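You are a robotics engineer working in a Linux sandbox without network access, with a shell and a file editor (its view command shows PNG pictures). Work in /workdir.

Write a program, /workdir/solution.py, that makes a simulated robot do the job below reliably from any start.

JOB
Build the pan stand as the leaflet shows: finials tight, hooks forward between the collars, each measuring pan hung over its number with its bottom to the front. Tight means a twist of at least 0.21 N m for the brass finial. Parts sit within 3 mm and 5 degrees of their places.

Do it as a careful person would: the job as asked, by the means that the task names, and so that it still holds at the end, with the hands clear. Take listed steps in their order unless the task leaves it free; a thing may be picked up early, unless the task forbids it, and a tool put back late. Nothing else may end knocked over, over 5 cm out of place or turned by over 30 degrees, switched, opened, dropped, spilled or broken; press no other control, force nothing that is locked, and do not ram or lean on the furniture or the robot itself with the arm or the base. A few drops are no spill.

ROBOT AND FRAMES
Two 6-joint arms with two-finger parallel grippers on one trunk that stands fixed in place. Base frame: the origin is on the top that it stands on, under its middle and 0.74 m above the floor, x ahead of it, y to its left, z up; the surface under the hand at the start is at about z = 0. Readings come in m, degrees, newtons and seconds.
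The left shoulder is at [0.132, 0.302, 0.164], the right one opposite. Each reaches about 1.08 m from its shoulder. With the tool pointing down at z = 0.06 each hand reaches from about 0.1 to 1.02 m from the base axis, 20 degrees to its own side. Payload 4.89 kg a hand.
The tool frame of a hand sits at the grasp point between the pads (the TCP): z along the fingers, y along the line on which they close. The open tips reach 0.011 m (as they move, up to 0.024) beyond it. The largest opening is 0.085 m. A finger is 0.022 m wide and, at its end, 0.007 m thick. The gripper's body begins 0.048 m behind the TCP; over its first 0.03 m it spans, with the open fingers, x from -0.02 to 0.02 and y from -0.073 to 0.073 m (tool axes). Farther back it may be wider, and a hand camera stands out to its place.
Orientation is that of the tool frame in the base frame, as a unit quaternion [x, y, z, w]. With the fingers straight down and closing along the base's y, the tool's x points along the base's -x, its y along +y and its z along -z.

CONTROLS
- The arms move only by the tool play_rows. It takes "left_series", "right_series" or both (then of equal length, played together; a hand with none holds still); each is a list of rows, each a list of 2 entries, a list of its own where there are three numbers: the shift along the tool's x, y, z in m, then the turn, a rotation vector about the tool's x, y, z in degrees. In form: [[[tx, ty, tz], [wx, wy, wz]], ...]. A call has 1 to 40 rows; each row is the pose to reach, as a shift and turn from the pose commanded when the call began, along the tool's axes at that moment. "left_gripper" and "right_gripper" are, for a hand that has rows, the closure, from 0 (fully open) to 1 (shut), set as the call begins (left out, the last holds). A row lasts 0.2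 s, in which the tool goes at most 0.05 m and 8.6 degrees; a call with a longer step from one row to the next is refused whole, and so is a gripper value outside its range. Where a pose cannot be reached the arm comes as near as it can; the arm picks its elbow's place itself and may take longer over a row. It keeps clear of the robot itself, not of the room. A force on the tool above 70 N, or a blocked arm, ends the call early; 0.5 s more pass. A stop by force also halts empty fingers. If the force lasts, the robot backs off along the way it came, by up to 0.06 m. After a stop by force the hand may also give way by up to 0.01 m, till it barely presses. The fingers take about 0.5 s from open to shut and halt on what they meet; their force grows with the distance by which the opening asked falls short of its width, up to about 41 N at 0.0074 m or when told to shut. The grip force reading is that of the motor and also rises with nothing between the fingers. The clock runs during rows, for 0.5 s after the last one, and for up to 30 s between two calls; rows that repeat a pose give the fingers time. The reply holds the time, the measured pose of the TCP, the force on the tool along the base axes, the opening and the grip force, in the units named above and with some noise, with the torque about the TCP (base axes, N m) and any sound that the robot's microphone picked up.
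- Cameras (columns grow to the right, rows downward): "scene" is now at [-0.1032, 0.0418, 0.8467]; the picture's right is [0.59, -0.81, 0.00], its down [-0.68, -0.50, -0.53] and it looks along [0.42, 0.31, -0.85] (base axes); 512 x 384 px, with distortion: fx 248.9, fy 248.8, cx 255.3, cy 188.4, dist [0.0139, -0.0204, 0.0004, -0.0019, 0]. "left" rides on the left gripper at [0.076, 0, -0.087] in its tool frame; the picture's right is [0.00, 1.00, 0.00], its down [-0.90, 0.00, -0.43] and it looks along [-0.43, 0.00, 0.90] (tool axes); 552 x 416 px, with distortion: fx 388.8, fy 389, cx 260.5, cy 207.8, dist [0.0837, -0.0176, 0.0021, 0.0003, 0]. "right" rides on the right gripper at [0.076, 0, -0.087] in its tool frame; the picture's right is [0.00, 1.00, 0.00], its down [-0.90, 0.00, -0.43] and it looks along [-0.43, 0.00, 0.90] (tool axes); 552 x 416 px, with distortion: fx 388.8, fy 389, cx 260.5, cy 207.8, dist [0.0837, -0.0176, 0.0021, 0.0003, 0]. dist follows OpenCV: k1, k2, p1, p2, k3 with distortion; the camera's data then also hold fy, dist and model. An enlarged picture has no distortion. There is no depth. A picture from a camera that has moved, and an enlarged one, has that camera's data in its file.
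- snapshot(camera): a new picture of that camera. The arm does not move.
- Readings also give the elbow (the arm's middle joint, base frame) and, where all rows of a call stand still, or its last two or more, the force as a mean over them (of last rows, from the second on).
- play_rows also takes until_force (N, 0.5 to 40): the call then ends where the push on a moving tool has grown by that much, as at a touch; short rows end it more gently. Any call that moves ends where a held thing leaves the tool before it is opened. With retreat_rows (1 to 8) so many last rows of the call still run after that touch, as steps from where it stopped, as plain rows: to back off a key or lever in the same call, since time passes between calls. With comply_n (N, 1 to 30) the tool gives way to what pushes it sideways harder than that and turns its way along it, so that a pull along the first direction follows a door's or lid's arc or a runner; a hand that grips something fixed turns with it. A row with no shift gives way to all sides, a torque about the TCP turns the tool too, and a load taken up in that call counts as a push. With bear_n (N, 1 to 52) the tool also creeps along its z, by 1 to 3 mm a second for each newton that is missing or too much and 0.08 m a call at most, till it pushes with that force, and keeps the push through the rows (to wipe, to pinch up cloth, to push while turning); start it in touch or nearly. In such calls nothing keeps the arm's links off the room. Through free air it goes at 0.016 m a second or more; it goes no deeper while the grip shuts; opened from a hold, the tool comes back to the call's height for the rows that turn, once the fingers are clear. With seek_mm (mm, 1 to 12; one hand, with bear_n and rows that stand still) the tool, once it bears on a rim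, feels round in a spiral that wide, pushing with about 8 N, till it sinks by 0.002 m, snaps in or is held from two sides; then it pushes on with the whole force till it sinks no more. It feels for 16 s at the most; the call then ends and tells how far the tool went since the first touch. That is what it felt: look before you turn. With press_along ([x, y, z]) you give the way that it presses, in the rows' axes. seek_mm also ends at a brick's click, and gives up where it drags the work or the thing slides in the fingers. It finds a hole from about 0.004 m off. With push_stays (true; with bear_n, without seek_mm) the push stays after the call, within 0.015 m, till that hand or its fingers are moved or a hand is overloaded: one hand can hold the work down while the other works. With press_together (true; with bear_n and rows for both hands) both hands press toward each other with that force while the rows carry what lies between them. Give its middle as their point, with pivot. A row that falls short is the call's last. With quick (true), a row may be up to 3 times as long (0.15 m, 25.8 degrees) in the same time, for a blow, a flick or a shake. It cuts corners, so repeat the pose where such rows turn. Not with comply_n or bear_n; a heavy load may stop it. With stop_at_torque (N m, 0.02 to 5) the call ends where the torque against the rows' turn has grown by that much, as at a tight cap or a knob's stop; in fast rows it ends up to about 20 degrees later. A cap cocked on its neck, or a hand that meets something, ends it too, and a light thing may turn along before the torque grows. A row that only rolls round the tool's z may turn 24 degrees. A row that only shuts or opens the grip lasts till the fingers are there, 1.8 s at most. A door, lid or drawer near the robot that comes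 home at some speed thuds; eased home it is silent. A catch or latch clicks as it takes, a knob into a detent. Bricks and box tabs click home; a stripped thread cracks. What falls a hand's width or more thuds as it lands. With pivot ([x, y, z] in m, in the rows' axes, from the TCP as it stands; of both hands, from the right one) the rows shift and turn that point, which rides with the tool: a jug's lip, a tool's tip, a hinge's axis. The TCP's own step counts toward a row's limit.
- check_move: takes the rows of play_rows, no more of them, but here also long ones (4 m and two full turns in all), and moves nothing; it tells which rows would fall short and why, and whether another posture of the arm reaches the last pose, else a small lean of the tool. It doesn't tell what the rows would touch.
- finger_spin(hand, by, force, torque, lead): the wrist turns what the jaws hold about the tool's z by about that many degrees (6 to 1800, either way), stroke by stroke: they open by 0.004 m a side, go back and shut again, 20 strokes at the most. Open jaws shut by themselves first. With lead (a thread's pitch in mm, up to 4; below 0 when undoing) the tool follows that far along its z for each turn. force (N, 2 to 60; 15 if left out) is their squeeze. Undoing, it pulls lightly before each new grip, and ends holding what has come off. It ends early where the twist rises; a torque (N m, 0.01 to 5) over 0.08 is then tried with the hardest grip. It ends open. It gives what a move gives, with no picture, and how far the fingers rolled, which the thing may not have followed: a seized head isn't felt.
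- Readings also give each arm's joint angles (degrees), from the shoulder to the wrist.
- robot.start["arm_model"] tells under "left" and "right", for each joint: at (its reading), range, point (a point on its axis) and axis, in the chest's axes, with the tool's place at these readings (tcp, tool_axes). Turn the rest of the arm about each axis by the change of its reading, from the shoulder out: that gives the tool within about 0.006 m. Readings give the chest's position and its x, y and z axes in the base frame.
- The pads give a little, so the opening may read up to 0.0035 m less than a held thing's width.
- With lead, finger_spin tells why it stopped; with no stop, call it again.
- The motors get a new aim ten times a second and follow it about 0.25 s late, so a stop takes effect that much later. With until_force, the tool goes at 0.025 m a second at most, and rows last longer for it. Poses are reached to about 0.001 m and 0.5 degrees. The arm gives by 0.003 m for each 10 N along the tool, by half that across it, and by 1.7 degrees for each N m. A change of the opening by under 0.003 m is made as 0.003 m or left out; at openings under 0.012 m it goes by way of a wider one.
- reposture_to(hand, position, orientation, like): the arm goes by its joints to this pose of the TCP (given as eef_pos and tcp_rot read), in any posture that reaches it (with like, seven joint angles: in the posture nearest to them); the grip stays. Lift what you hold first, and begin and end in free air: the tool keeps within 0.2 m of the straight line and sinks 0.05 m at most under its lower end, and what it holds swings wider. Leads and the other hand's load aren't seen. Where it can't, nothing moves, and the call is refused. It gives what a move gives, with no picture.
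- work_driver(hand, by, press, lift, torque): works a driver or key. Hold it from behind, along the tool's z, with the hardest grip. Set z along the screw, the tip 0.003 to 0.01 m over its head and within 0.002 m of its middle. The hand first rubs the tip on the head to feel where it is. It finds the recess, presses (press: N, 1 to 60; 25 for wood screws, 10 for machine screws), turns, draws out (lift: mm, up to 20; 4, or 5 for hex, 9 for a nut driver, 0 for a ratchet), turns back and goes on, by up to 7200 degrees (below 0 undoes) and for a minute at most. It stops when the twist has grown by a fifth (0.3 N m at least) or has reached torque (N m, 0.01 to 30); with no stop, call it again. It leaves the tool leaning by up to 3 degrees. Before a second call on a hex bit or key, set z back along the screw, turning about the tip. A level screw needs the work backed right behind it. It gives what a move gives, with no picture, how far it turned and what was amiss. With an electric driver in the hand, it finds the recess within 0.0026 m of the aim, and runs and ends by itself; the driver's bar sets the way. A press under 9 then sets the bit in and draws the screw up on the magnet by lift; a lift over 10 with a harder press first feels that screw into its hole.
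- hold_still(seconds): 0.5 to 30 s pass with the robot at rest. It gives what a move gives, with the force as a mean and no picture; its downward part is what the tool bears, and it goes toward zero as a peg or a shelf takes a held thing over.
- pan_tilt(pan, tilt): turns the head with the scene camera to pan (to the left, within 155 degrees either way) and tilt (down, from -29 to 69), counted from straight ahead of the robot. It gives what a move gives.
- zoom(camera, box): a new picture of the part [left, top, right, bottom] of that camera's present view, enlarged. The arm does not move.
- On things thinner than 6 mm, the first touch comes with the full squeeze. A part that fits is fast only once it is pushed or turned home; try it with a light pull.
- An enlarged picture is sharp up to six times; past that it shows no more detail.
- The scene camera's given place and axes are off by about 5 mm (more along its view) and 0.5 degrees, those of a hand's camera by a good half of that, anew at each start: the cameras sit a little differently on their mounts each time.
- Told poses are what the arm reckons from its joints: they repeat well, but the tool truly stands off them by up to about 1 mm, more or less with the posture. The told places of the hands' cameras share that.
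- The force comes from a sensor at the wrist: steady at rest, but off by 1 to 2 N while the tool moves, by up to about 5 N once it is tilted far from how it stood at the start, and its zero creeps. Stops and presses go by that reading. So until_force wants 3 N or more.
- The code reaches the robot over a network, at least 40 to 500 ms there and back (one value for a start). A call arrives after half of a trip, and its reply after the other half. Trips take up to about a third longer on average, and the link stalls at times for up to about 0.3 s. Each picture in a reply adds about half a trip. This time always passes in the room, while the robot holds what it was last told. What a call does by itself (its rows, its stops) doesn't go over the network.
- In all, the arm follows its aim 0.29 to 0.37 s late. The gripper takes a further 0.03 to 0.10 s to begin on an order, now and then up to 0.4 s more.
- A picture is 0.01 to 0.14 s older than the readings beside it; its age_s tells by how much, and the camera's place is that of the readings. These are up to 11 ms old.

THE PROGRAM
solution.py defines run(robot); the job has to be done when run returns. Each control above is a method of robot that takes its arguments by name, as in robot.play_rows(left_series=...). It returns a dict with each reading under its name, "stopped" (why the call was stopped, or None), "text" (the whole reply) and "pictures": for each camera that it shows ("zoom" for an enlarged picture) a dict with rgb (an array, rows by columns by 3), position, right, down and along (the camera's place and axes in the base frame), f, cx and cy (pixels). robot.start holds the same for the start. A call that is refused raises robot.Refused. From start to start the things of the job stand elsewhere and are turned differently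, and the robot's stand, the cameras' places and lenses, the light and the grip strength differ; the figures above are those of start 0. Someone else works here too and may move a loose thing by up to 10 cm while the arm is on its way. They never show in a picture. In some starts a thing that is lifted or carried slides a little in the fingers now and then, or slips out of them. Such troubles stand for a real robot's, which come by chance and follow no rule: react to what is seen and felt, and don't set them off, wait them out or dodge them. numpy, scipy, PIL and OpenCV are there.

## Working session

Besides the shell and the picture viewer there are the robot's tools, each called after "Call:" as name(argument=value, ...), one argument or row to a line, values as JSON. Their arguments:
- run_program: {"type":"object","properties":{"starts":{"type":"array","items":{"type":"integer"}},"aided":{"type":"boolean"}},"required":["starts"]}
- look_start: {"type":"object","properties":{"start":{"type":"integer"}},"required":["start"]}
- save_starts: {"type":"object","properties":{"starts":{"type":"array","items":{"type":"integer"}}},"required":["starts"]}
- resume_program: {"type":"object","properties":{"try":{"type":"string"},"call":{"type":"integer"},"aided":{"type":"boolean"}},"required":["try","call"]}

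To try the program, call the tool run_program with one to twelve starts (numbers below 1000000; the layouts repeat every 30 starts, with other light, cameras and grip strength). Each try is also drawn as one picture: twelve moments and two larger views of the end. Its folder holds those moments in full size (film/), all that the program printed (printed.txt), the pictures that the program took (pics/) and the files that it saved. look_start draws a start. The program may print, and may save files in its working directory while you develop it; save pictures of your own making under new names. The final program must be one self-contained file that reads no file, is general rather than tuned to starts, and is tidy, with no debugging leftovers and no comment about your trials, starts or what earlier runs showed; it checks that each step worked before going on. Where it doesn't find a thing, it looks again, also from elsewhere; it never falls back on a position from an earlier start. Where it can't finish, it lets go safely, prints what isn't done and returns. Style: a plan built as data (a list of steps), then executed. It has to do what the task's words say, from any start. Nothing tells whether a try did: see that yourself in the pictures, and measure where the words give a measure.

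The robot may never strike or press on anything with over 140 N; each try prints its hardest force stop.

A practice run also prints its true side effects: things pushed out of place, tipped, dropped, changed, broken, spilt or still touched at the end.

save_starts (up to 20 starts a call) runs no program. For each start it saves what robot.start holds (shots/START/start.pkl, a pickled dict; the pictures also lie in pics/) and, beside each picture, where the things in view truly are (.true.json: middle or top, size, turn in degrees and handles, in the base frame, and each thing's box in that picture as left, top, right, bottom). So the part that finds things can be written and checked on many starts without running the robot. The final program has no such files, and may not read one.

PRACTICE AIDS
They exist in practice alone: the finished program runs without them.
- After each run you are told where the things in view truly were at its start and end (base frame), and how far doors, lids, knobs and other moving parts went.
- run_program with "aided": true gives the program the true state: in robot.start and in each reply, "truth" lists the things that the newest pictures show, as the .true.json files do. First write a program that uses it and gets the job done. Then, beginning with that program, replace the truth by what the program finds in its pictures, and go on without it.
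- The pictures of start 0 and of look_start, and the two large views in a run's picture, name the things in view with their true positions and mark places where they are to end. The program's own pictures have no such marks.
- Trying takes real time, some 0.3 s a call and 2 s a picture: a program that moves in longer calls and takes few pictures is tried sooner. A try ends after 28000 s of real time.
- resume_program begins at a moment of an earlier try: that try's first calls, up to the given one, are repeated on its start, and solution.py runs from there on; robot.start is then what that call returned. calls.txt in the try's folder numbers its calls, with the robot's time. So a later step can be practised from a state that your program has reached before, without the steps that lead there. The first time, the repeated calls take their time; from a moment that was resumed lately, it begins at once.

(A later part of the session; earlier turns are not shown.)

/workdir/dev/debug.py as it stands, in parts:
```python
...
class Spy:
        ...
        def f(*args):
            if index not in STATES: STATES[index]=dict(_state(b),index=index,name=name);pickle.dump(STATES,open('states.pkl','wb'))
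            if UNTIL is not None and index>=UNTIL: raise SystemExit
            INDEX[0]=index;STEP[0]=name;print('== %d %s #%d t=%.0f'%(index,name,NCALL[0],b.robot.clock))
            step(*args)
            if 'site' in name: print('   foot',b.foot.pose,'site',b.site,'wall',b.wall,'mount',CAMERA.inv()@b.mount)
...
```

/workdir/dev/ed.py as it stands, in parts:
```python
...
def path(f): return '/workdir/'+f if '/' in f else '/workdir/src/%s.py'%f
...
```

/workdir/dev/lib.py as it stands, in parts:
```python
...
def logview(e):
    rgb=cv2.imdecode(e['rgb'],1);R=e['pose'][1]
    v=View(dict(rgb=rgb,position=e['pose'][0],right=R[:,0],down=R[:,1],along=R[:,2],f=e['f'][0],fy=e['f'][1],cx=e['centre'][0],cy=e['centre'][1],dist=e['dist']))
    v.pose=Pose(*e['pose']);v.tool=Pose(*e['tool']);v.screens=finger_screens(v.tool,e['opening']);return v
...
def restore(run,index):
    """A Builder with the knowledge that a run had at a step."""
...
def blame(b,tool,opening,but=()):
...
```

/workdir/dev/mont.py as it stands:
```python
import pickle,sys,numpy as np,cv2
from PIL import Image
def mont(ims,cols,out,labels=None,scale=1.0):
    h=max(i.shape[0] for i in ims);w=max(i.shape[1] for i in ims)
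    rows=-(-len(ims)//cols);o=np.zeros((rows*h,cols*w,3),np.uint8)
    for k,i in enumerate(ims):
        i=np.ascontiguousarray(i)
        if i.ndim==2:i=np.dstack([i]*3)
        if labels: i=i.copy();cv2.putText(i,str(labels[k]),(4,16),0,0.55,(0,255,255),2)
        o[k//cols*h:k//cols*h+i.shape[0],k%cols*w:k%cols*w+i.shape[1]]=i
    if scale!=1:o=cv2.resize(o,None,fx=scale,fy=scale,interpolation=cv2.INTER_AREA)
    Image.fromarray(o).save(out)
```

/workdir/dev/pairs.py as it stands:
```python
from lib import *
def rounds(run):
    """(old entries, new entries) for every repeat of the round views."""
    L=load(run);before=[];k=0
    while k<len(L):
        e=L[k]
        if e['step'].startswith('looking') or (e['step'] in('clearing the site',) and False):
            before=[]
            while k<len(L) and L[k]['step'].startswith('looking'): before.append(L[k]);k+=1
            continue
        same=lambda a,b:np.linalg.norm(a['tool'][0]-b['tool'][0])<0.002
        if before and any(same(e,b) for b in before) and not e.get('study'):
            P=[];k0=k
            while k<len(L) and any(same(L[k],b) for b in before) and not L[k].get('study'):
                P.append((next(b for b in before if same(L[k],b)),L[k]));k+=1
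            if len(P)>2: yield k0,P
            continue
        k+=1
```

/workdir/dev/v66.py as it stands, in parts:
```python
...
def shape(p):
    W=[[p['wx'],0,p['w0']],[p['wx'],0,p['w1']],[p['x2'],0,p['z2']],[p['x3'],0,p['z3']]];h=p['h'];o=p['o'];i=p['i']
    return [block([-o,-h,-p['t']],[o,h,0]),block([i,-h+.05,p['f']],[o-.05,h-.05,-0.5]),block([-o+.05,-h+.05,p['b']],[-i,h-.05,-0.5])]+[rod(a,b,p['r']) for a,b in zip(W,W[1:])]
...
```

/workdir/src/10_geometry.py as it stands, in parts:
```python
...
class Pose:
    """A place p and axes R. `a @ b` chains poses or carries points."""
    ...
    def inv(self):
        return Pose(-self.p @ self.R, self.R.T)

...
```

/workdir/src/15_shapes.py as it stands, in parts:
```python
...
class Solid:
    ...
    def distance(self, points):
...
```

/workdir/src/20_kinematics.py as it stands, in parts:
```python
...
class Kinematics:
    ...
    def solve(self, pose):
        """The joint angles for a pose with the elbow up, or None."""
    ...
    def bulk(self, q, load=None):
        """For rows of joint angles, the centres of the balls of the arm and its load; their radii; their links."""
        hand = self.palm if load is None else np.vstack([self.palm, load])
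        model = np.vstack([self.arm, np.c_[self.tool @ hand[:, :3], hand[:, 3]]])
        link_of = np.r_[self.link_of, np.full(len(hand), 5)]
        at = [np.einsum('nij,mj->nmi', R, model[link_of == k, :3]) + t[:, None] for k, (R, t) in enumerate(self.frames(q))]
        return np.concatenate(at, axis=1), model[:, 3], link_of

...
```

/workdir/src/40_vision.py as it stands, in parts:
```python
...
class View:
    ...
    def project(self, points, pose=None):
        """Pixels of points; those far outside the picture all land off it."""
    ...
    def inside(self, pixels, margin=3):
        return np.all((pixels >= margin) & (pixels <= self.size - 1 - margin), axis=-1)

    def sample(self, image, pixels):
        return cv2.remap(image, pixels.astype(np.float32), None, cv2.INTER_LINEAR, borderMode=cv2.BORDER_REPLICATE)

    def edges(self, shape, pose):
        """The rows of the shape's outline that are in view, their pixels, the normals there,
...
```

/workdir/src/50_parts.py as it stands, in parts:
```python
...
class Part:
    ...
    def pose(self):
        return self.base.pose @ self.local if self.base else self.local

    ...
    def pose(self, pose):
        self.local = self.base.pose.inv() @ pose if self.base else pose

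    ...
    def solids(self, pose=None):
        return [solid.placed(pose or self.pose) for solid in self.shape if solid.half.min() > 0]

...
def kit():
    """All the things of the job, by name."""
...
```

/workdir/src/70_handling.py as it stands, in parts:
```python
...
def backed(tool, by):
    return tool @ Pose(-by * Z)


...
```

```bash
cd /workdir/dev; cat > v80.py <<'EOF'
from lib import *
from pairs import rounds
def warped(new,old):
    pts=new.pose@(0.42*np.array([[x,y,1] for x in (-0.5,0.5) for y in (-0.4,0.4)]))
    H=cv2.getPerspectiveTransform(*(v.project(pts).astype(np.float32) for v in (old,new)))
    return cv2.warpPerspective(old.rgb,H,tuple(map(int,new.size)),borderMode=cv2.BORDER_REPLICATE)
if __name__=='__main__':
  for run in ('038_start150','038_start155'):
    for k,(k0,P) in enumerate(rounds(run)):
        if k%4: continue
        out=[]
        for a,b in P:
            o,n=logview(a),logview(b);g=lambda im:cv2.cvtColor(im,cv2.COLOR_RGB2GRAY).astype(np.float32)[:300]
            w=cv2.createHanningWindow((552,300),cv2.CV_32F)
            out.append('%.1f>%.1f'%(np.hypot(*cv2.phaseCorrelate(g(o.rgb),g(n.rgb),w)[0]),np.hypot(*cv2.phaseCorrelate(g(warped(n,o)),g(n.rgb),w)[0])))
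        print(run,k0,out)
EOF
python3 v80.py
```

```text
038_start150 89 ['0.6>0.6', '2.2>0.1', '1.0>0.3', '1.0>0.7', '0.7>0.4', '1.0>1.0']
038_start150 184 ['2.2>0.7', '0.5>0.8', '0.8>0.6', '1.6>0.5', '0.5>0.7', '13.8>12.5']
038_start150 298 ['0.2>0.9', '0.3>0.6', '0.4>0.7', '0.7>0.5', '1.2>0.4', '0.6>0.3']
038_start150 394 ['0.6>0.6', '1.4>0.5', '0.7>0.7', '1.9>0.4', '0.6>0.3', '1.7>0.2']
038_start150 492 ['2.7>0.6', '1.0>0.3', '0.8>1.0', '1.3>0.2', '0.6>0.8', '0.5>0.5']
038_start150 590 ['0.5>0.6', '1.7>0.4', '1.1>0.7', '1.9>0.6', '1.5>0.4', '0.8>0.2']
038_start150 686 ['0.4>0.8', '1.2>0.3', '1.2>0.4', '1.4>1.0', '1.5>0.7', '1.0>0.1']
038_start150 780 ['1.2>0.3', '0.6>0.5', '0.6>0.5', '2.2>0.8', '0.4>0.5', '1.5>0.6']
038_start150 885 ['0.2>1.0', '1.9>1.0', '1.4>0.6', '0.5>1.5', '1.2>0.2', '1.1>0.3']
038_start150 980 ['1.6>0.2', '2.6>0.5', '0.3>0.5', '1.0>0.7', '0.8>0.6', '0.8>0.4']
038_start155 110 ['1.2>0.9', '0.9>0.6', '1.1>0.5', '1.6>0.7', '2.1>0.7', '0.9>0.1']
038_start155 191 ['1.3>0.8', '0.7>0.5', '3.5>2.8', '4.0>3.9', '2.7>1.5', '2.5>0.9']
038_start155 304 ['1.1>0.9', '1.1>0.6', '2.4>0.7', '0.9>0.5', '1.1>0.2', '1.0>0.9']
038_start155 402 ['1.4>0.7', '0.8>0.7', '0.8>0.7', '1.2>1.1', '2.2>0.9', '2.3>0.2']
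038_start155 498 ['1.1>0.3', '1.5>1.1', '1.0>0.3', '2.0>0.8', '2.8>1.8', '3.0>1.9']
038_start155 599 ['0.1>0.8', '0.2>0.9', '0.6>0.6', '0.5>1.3', '0.5>1.4', '2.1>2.2']
```

```bash
cd /workdir/dev; cat > v81.py <<'EOF'
from v80 import *
def news(new,old):
    now,then=(np.log(cv2.GaussianBlur(im.astype(np.float32),(0,0),1)+25) for im in (new.rgb,warped(new,old)))
    now-=np.median(now-then,axis=(0,1))
    k=np.ones((3,3))
    off=np.linalg.norm(np.maximum(np.maximum(now-cv2.dilate(then,k),cv2.erode(then,k)-now),0),axis=2)
    return np.clip(off/0.12-0.4,0,1)
if __name__=='__main__':
    run,idx=sys.argv[1],int(sys.argv[2])
    k0,P=list(rounds(run))[idx];ims=[]
    for a,b in P:
        o,n=logview(a),logview(b);d=news(n,o);e=o.rgb.copy()
        o2=logview(a);o2.rgb=warped(n,o);sm=cv2.GaussianBlur(o2.rgb.astype(np.float32),(0,0),0.7);o2.slopes=[cv2.Scharr(sm,-1,*dd,scale=1/32) for dd in((1,0),(0,1))]
        im=(n.rgb*0.5).astype(np.uint8);im[...,0]=np.maximum(im[...,0],(255*d).astype(np.uint8));im[...,1]=np.maximum(im[...,1],(255*n.news(o2)).astype(np.uint8));ims.append(im)
    print(k0,P[0][1]['step'])
    cv2.imwrite('/workdir/pics/a.png',np.vstack([np.hstack(ims[:3]),np.hstack((ims[3:]+ims)[:3])])[...,::-1])
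EOF
python3 v81.py 038_start150 0; cp ../pics/a.png ../pics/b.png; python3 v81.py 038_start155 8; python3 -c "
from pairs import *
for r in ('038_start150','038_start152','038_start155'): print([(k,P[0][1]['step']) for k,P in rounds(r)])" | cut -c1-1200
```

```text
89 finial 2
304 40 ml pan
[(89, 'finial 2'), (121, 'hook 2'), (151, 'hook 4'), (166, 'hook 4'), (184, 'hook 4'), (226, '40 ml pan'), (250, '40 ml pan'), (274, '40 ml pan'), (298, '40 ml pan'), (322, '40 ml pan'), (346, '40 ml pan'), (370, '40 ml pan'), (394, '40 ml pan'), (420, '40 ml pan'), (444, '40 ml pan'), (468, '40 ml pan'), (492, '40 ml pan'), (516, '40 ml pan'), (540, '40 ml pan'), (564, '40 ml pan'), (590, '40 ml pan'), (614, '40 ml pan'), (638, '40 ml pan'), (662, '40 ml pan'), (686, '40 ml pan'), (710, '40 ml pan'), (734, '40 ml pan'), (757, '40 ml pan'), (780, '40 ml pan'), (816, '80 ml pan'), (839, '80 ml pan'), (862, '80 ml pan'), (885, '80 ml pan'), (908, '80 ml pan'), (932, '80 ml pan'), (956, '80 ml pan'), (980, '80 ml pan'), (1004, '80 ml pan')]
[(123, 'hook 4'), (147, 'hook 4')]
[(110, 'hook 1'), (119, 'hook 1'), (144, 'hook 2'), (177, 'hook 4'), (191, 'hook 4'), (234, '40 ml pan'), (257, '40 ml pan'), (280, '40 ml pan'), (304, '40 ml pan'), (328, '40 ml pan'), (352, '40 ml pan'), (378, '40 ml pan'), (402, '40 ml pan'), (426, '40 ml pan'), (450, '40 ml pan'), (474, '40 ml pan'), (498, '40 ml pan'), (522, '40 ml pan'), (548, '40 ml pan'), (572, '40 ml pan'), (599, '60 ml pan')]
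```

View /workdir/pics/a.png

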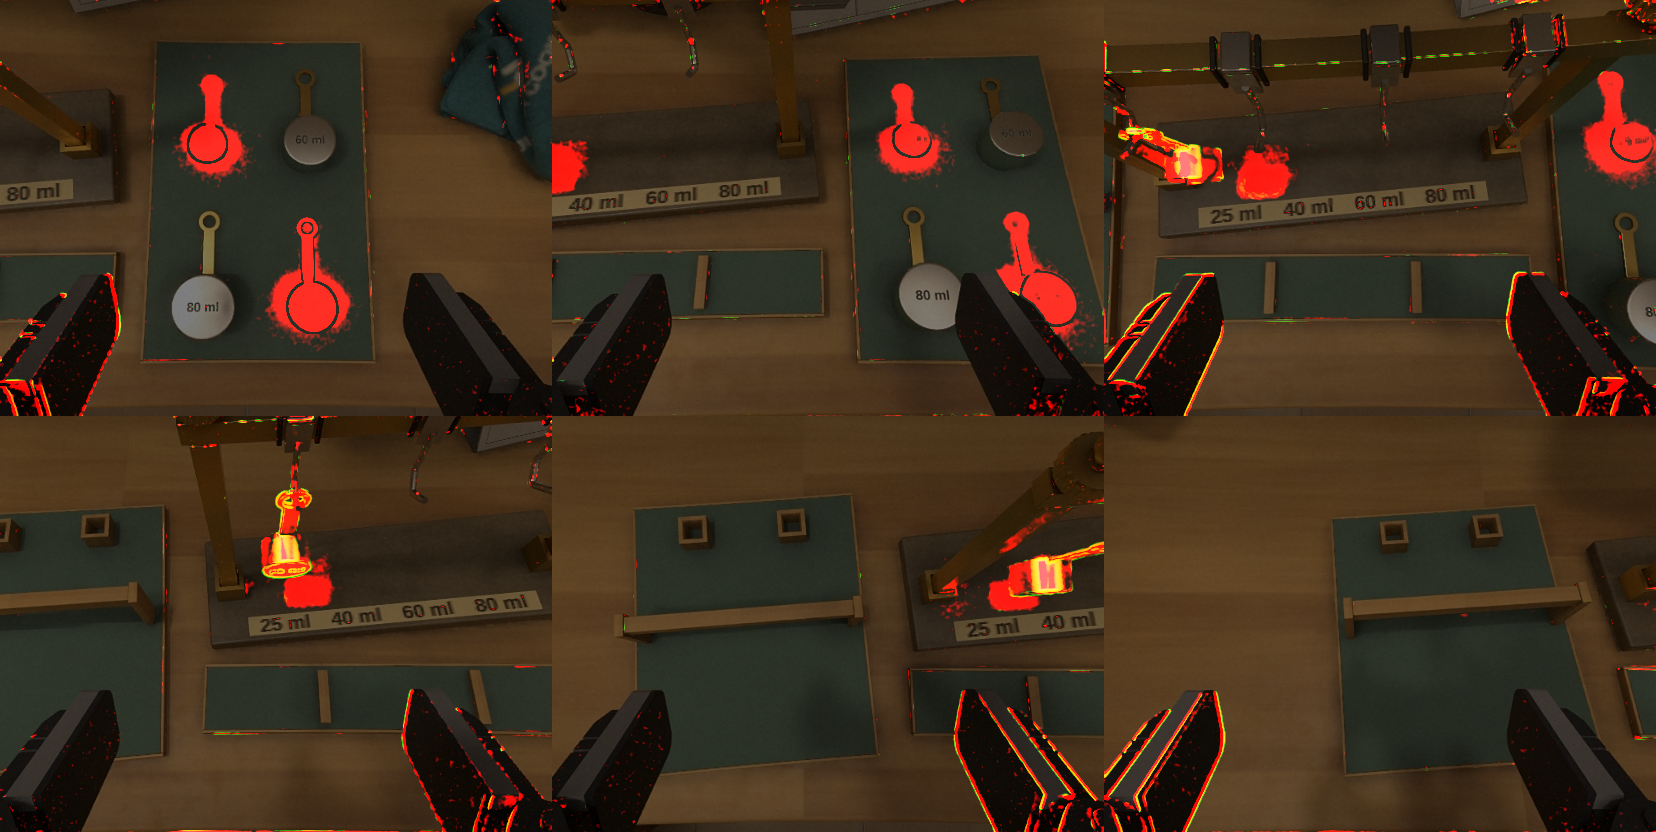

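```bash
cd /workdir/dev; cat > v82.py <<'EOF'
from v80 import *
from v81 import news as colour
def edge(n,o):
    sl=lambda im:np.linalg.norm(np.dstack([cv2.Scharr(cv2.GaussianBlur(im.astype(np.float32),(0,0),0.7),-1,*d,scale=1/32) for d in((1,0),(0,1))]),axis=2)
    now,then=sl(n.rgb),sl(warped(n,o))
    gain=np.maximum(now-1.3*cv2.dilate(then,np.ones((3,3)))-2*n.grain,0);return gain/(gain+4*n.grain)
K=kit()
def places(P,part,f):
    xs, ys = np.arange(0.12, 0.6, 0.003), np.arange(-0.3, 1.15, 0.003)
    grid = np.stack([*np.meshgrid(xs, ys, indexing='ij'), np.full((len(xs), len(ys)), 0.02)], -1)
    news, seen = np.zeros(grid.shape[:2]), np.zeros(grid.shape[:2])
    for a,b in P:
        old,view=logview(a),logview(b)
        bodies=[Pose(*v)@K[n].skin for n,v in b['parts'].items() if K[n].lies]
        fingers = [screen.edges(view.pose.p, 0.02)[:, :3] for screen in view.screens]
        pixels, bare = view.project(grid), view.bare(bodies + fingers)
        news += view.inside(pixels,6) * view.sample(cv2.blur(f(view,old) * bare, (3, 3)), pixels)
        seen += view.inside(pixels,6) * view.sample(bare, pixels)
    news, out = news / (seen + 0.5), []
    for _ in range(3):
        place = grid[np.unravel_index(cv2.GaussianBlur(news, (0, 0), min(part.size, 0.06) / 0.006).argmax(), news.shape)]
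        for _ in range(6):
            near = np.linalg.norm(grid - place, axis=2) < 1.15 * part.size + 0.005
            place = np.average(grid[near], 0, news[near] + 1e-9)
        out.append('(%.0f %.0f) %.1f'%(*place[:2]*1000,news[near].sum()));news[near] = 0
    return '  '.join(out)
for run in ['038_start150','038_start152','038_start155']+[os.path.basename(d) for d in sorted(glob.glob('/workdir/runs/036*'))]:
    last=None
    for k0,P in rounds(run):
        step=P[0][1]['step']
        if step==last and 'pan' in step: continue
        last=step;lost=[n for n in K if K[n].lies and n not in P[0][1]['parts']]
        part=K[step] if step in K and 'hook' not in step else K['hook 1']
        print(run[-3:],k0,step,'| edge',places(P,part,edge),'| both',places(P,part,lambda n,o:edge(n,o)*cv2.dilate(colour(n,o),np.ones((3,3)))))
EOF
python3 v82.py
```

```text
150 89 finial 2 | edge (520 364) 54.3  (148 652) 2.5  (537 -11) 1.0 | both (520 364) 53.9  (148 654) 1.3  (150 733) 0.5
150 121 hook 2 | edge (446 383) 50.7  (376 109) 6.1  (373 55) 3.8 | both (446 383) 50.5  (376 109) 6.0  (373 55) 3.7
150 151 hook 4 | edge (448 292) 57.7  (426 52) 45.9  (511 346) 48.5 | both (449 292) 56.1  (426 52) 45.4  (510 346) 47.9
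150 166 hook 4 | edge (316 11) 77.7  (311 110) 75.4  (452 53) 81.6 | both (316 11) 77.3  (311 110) 74.9  (452 53) 80.9
150 184 hook 4 | edge (424 57) 114.6  (312 125) 93.0  (307 26) 85.5 | both (424 57) 114.0  (312 125) 92.3  (307 26) 84.7
150 226 40 ml pan | edge (368 322) 8.7  (149 882) 7.0  (145 657) 4.4 | both (367 322) 8.1  (582 624) 1.9  (149 901) 1.9
150 816 80 ml pan | edge (282 1015) 26.0  (391 478) 15.9  (370 323) 9.0 | both (280 1016) 24.1  (375 476) 11.0  (366 323) 8.2
152 123 hook 4 | edge (365 174) 6.4  (366 239) 6.0  (507 678) 2.7 | both (365 174) 6.4  (366 239) 5.8  (359 286) 1.7
152 147 hook 4 | edge (248 140) 97.3  (253 242) 86.6  (346 113) 101.8 | both (249 140) 92.0  (253 242) 83.8  (346 113) 100.4
155 110 hook 1 | edge (304 192) 43.9  (370 178) 5.3  (362 129) 2.2 | both (304 192) 43.5  (369 176) 4.9  (360 129) 1.9
155 119 hook 1 | edge (409 307) 37.5  (399 380) 32.3  (359 197) 22.5 | both (407 311) 37.6  (399 385) 31.1  (359 197) 22.1
155 144 hook 2 | edge (327 381) 65.0  (401 355) 34.9  (407 282) 28.1 | both (327 381) 63.7  (401 355) 34.5  (407 282) 28.1
155 177 hook 4 | edge (399 118) 51.0  (403 344) 39.3  (408 273) 28.3 | both (399 118) 50.5  (402 344) 38.7  (402 271) 32.0
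155 191 hook 4 | edge (423 96) 62.9  (407 311) 36.9  (398 388) 34.5 | both (423 96) 62.5  (407 311) 36.7  (398 388) 34.1
155 234 40 ml pan | edge (386 332) 3.7  (430 432) 1.2  (255 1013) 0.9 | both (380 330) 3.2  (254 1012) 0.7  (504 367) 0.6
155 599 60 ml pan | edge (388 556) 79.1  (363 137) 43.8  (272 130) 29.8 | both (388 556) 78.9  (363 136) 41.3  (274 131) 26.8
```

```bash
cd /workdir; sed -n '/== 18/,/== 19/p' runs/038_start155/notes.txt | cut -c1-230 | head -50; cd dev; python3 v81.py 038_start155 1
```

```text
== 18 hook 1 #349 t=906
   refit hook 4 [108] 0.48  [-0.1  1.1  0. ] mm [0.15 0.04 0.  ] deg
   refit hook 4 [109] 0.46  [-0.2 -1.2 -0. ] mm [-0.17  0.09  0.01] deg
   refit hook 4 [108, 109] 0.48  [ 0.1  1.2 -0. ] mm [ 0.02  0.   -0.05] deg
   inspect 109 [] [0. 0. 0.] mm [0. 0. 0.] deg
hook 1: what was held has slipped out of the fingers
   SLIP hook 4 hand [473.4 290.2 130.3] mm [ 93.77 -27.34 179.92] deg part [473.1 295.8 114.6] mm [ 3.74 -0.07 -0.66] deg from [386.7 152.8  75. ] mm [ 4.76  0.13 -0.03] deg
== 18 hook 1 #361 t=926
   change [0.3035 0.1919 0.02  ] 42.2
   change [0.284  0.0281 0.02  ] 19.7
   change [0.3726 0.1279 0.02  ] 15.9
   change [0.277  0.1207 0.02  ] 17.9
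   study hook 4 [303. 192.  20.] [116, 117, 118] 0.57 [306.5 217.9   7. ] mm [-169.6     0.57  105.3 ] deg up [-0.01  0.96 -0.26]
   move left hook 4 [306.5 217.9   7. ] mm [-169.6     0.57  105.3 ] deg tool [306.2 215.   27. ] mm [-114.43    0.   -170.67] deg to [ 474.1 -122.1    6.9] mm [90.  0. 90.] deg tool [ 466.2 -121.5   25.4] mm [ 144.25   12.19 -180
   #388 play_rows | stopped in row 8 (left hand): touch
   #392 play_rows | stopped in row 17 (left hand): the held thing left the tool; the commanded pose is now the measured one
hook 1: what was held has slipped out of the fingers
   SLIP hook 4 hand [369.4 151.7 143.6] mm [-140.87    4.3  -171.17] deg part [371.9 155.2 123.9] mm [163.87   2.61 101.48] deg from [306.5 217.9   7. ] mm [-169.6     0.57  105.3 ] deg
== 18 hook 1 #393 t=1004
   change [0.4022 0.354  0.02  ] 37.6
   change [0.4109 0.2822 0.02  ] 25.7
   change [0.3593 0.1969 0.02  ] 21.2
   change [0.3947 0.4271 0.02  ] 24.2
   study hook 4 [402. 354.  20.] [125, 126, 127] 0.38 [406.2 318.6  44.4] mm [-78.57  64.7    6.24] deg up [-0.9   0.05  0.42]
   study hook 4 [411. 282.  20.] [128, 129, 130] 0.34 [405.6 322.5  52.3] mm [92.7  68.06 -3.64] deg up [-0.93 -0.02  0.37]
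   study hook 4 [359. 197.  20.] [131, 132, 133] 0.46 [358.7 176.2  28.5] mm [ 93.58 -35.04  -0.25] deg up [ 0.57 -0.    0.82]
   move left hook 4 [358.7 176.2  28.5] mm [ 93.58 -35.04  -0.25] deg tool [352.3 175.8  40.8] mm [170.52  17.86 164.9 ] deg to [387.  151.8  75. ] mm [-175.23    0.      0.  ] deg tool [387.5 144.9  86.4] mm [-85.23  21.75 180.  
   #443 play_rows | stopped in row 8 (left hand): touch
   short 0.002445140707146798 [-0.1 -0.9  0.8]
   refit hook 4 [134] 0.48  [ 1.2 -1.7  0. ] mm [0.93 0.01 0.08] deg
   refit hook 4 [135] 0.46  [-0.5 -0.  -0. ] mm [-0.27 -0.21 -0.11] deg
   refit hook 4 [134, 135] 0.48  [ 0.1  0.  -0. ] mm [0.39 0.16 0.07] deg
   inspect 139 [] [0. 0. 0.] mm [0. 0. 0.] deg
   refit rail [136, 137, 138, 139] 0.46  [4.1 1.1 0. ] mm [-0.36  0.    0.  ] deg
   #465 play_rows | stopped in row 9 (left hand): touch
   short 0.00010888395208341617 [ 0.   3.7 -1.9]
   refit rail [140] 0.62  [ 0.8 -0.4  0. ] mm [-0.09  0.    0.  ] deg
   refit hook 4 [141] 0.48  [-0.1 -1.1 -1.3] mm [-0.39 -0.6  -0.28] deg
== 19 hook 2 #469 t=1203
119 hook 1
```

View /workdir/pics/a.png

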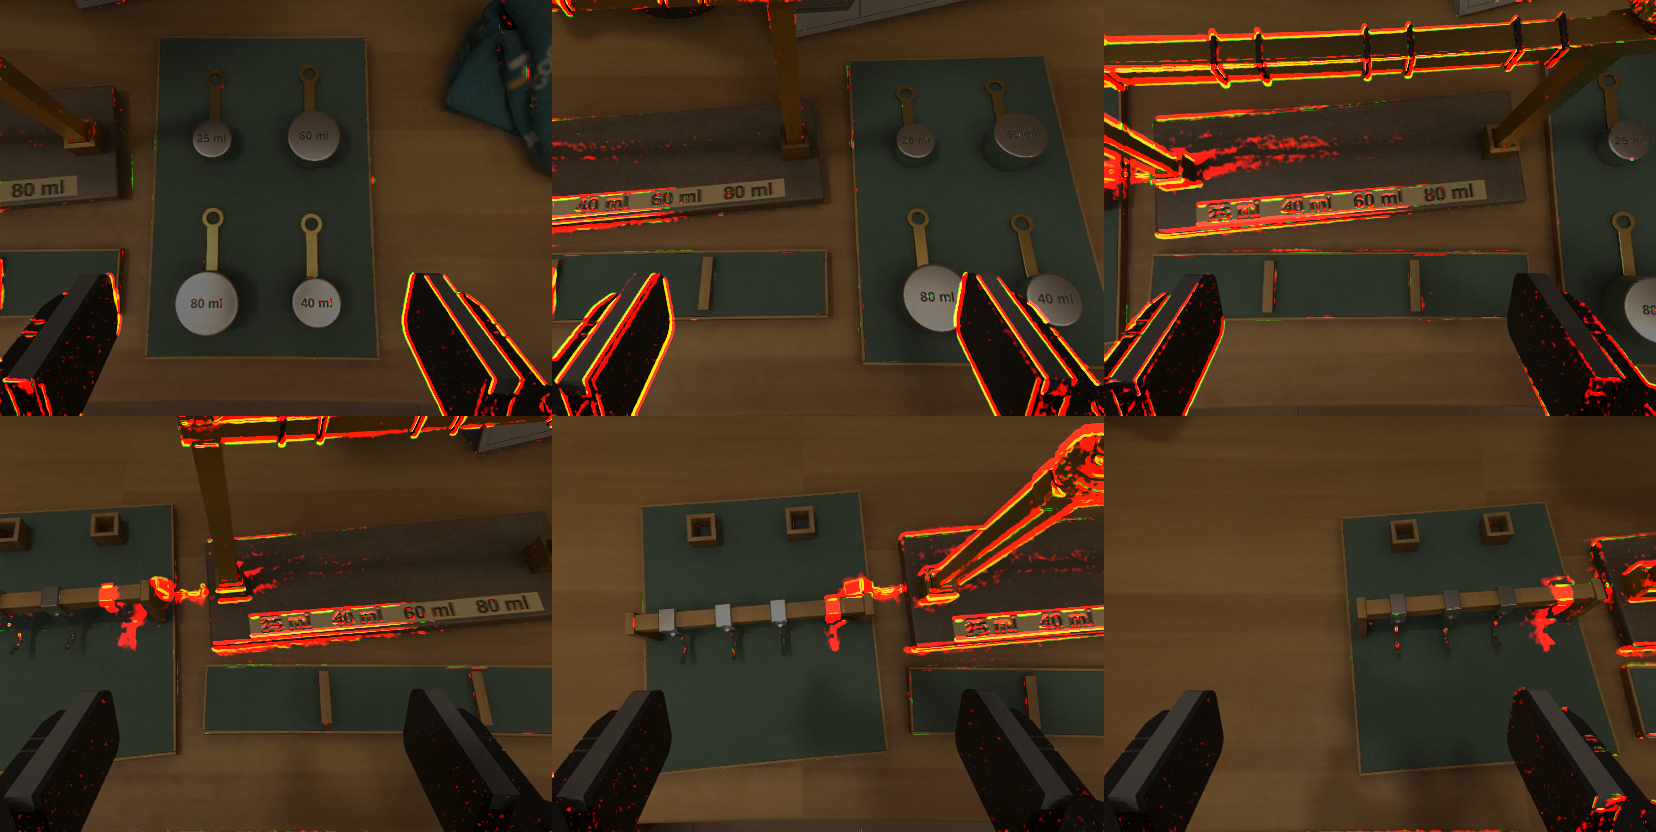

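```bash
cd /workdir; grep -m1 "move left hook 4" runs/038_start155/notes.txt; sed -n '380,393p' runs/038_start155/calls.txt | cut -c1-200; cd dev; cat > /tmp/t.py <<'EOF'
from lib import *
b=restore('038_start155',100)
tool=Pose([0.3062,0.215,0.027],Rotation.from_euler('ZYX',[-114.43,0,-170.67],degrees=True).as_matrix())
print(b.foot.pose)
for by in (0,0.025,0.06):
    t=backed(tool,by);print(by,blame(b,t,0.03))
    q=b.hand.kin.solve(t);at,r,link=b.hand.kin.bulk(q)
    for n in ('post 1','rail','finial 1'):
        d=np.min([s.distance(at[0])-r for s in b.parts[n].solids()],axis=0);k=d.argmin();print('   ',n,round(d[k]*1000,1),'link',link[k],'ball in tool',(t.inv()@at[0,k]*1000).round(),r[k])
EOF
PYTHONPATH=. python3 /tmp/t.py; ls /workdir/runs/038_start155/film | head -3; grep -n "hand\b\|gripper" /workdir/dev/kin.py | head
```

```text
   move left hook 4 [306.5 217.9   7. ] mm [-169.6     0.57  105.3 ] deg tool [306.2 215.   27. ] mm [-114.43    0.   -170.67] deg to [ 474.1 -122.1    6.9] mm [90.  0. 90.] deg tool [ 466.2 -121.5   25.4] mm [ 144.25   12.19 -180.  ] deg 0.02464467488119899 None
380 956.5 s play_rows
381 956.6 s zoom
382 962.8 s play_rows
383 962.9 s zoom
384 966.5 s play_rows
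385 966.6 s zoom
386 988.4 s play_rows
387 990.9 s play_rows
388 993.0 s play_rows
389 994.8 s play_rows
390 996.1 s play_rows
391 998.2 s play_rows
392 1002.2 s play_rows
393 1004.2 s play_rows
00_0s.png
01_105s.png
02_227s.pngTraceback (most recent call last):
  File "/tmp/t.py", line 1, in <module>
    from lib import *
  File "/workdir/dev/lib.py", line 3, in <module>
    from mont import mont
  File "/workdir/dev/mont.py", line 1, in <module>
    import pickle,sys,numpy as np,cv2
ModuleNotFoundError: No module named 'cv2'
```

```bash
cd /workdir/dev; cp /tmp/t.py t.py; python3 t.py
```

```text
[342. 417.   0.] mm [4.27 0.   0.  ] deg
0 f foot -4, f hook board 19
    post 1 20.0 link 5 ball in tool [ -0.  -0. -85.] 0.04
    rail 29.7 link 4 ball in tool [  -0.   -0. -180.] 0.045
    finial 1 25.9 link 4 ball in tool [  -0.   -0. -207.] 0.045
0.025 post 1 23, finial 1 26
    post 1 22.6 link 5 ball in tool [ -0.  -0. -85.] 0.04
    rail 30.0 link 4 ball in tool [  -0.   -0. -152.] 0.045
    finial 1 25.9 link 4 ball in tool [  -0.   -0. -180.] 0.045
0.06 post 1 26, finial 1 26
    post 1 25.8 link 5 ball in tool [ -0. -38. -66.] 0.022
    rail 31.9 link 4 ball in tool [  -0.   -0. -152.] 0.045
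    finial 1 26.2 link 4 ball in tool [  -0.   -0. -152.] 0.045
```

```bash
cd /workdir; sed -n '/== 27/,$p' runs/038_start150/notes.txt | cut -c1-210 | head -22; cd dev; python3 v81.py 038_start150 29
```

```text
== 27 80 ml pan #2364 t=8203
   refit rail [810, 811] 0.47  [-0.4 -0.   0. ] mm [-0.29  0.    0.  ] deg
   refit hook 1 [810, 811] 0.48  [ 0.2  0.2 -0.2] mm [-1.58  1.85 -0.35] deg
   seen [ -0.9 107.6  10.2] mm [-1.35  3.54 -0.16] deg
   refit 80 ml pan [812] 0.54  [-0.4 -0.8  0. ] mm [0.68 0.   0.  ] deg
   refit 80 ml pan [813] 0.48  [0.2 0.1 0. ] mm [-0.01  0.    0.  ] deg
   refit 80 ml pan [812, 813] 0.51  [-0.1 -0.1  0. ] mm [0.06 0.   0.  ] deg
   width 0.0571
   #2378 play_rows | heard: thud
   inspect 813 [] [0. 0. 0.] mm [0. 0. 0.] deg
80 ml pan: what was held has slipped out of the fingers
   SLIP 80 ml pan hand [460.5 530.  145.1] mm [ 109.86  -36.04 -109.5 ] deg part [468.3 527.9 144.6] mm [176.02 -81.85   2.48] deg from [488.2 700.4  46.5] mm [-179.53    0.      0.  ] deg
== 27 80 ml pan #2379 t=8239
   refit rail [814, 815] 0.50  [-0.7 -0.2  0. ] mm [-0.  0.  0.] deg
   refit hook 1 [814, 815] 0.45  [ 0.  -0.2  0. ] mm [-0.31  0.29  0.35] deg
   seen [ -0.8 107.4  10.3] mm [-1.65  3.83  0.17] deg
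   change [0.1655 0.8493 0.02  ] 46.8
   change [0.1682 0.7097 0.02  ] 37.0
   change [0.252  1.0092 0.02  ] 38.4
   change [0.4122 0.3205 0.02  ] 49.4
   study 80 ml pan [165. 849.  20.] [822, 823, 824] 0.26 [111.9 815.3  23.2] mm [ 88.53  -2.07 -72.22] deg up [ 0.04 -0.95  0.31]
   study 80 ml pan [168. 710.  20.] [825, 826, 827] 0.25 [177.1 672.1 -17.8] mm [ 91.43 -27.59 -93.22] deg up [ 0.46 -0.88 -0.05]
816 80 ml pan
```

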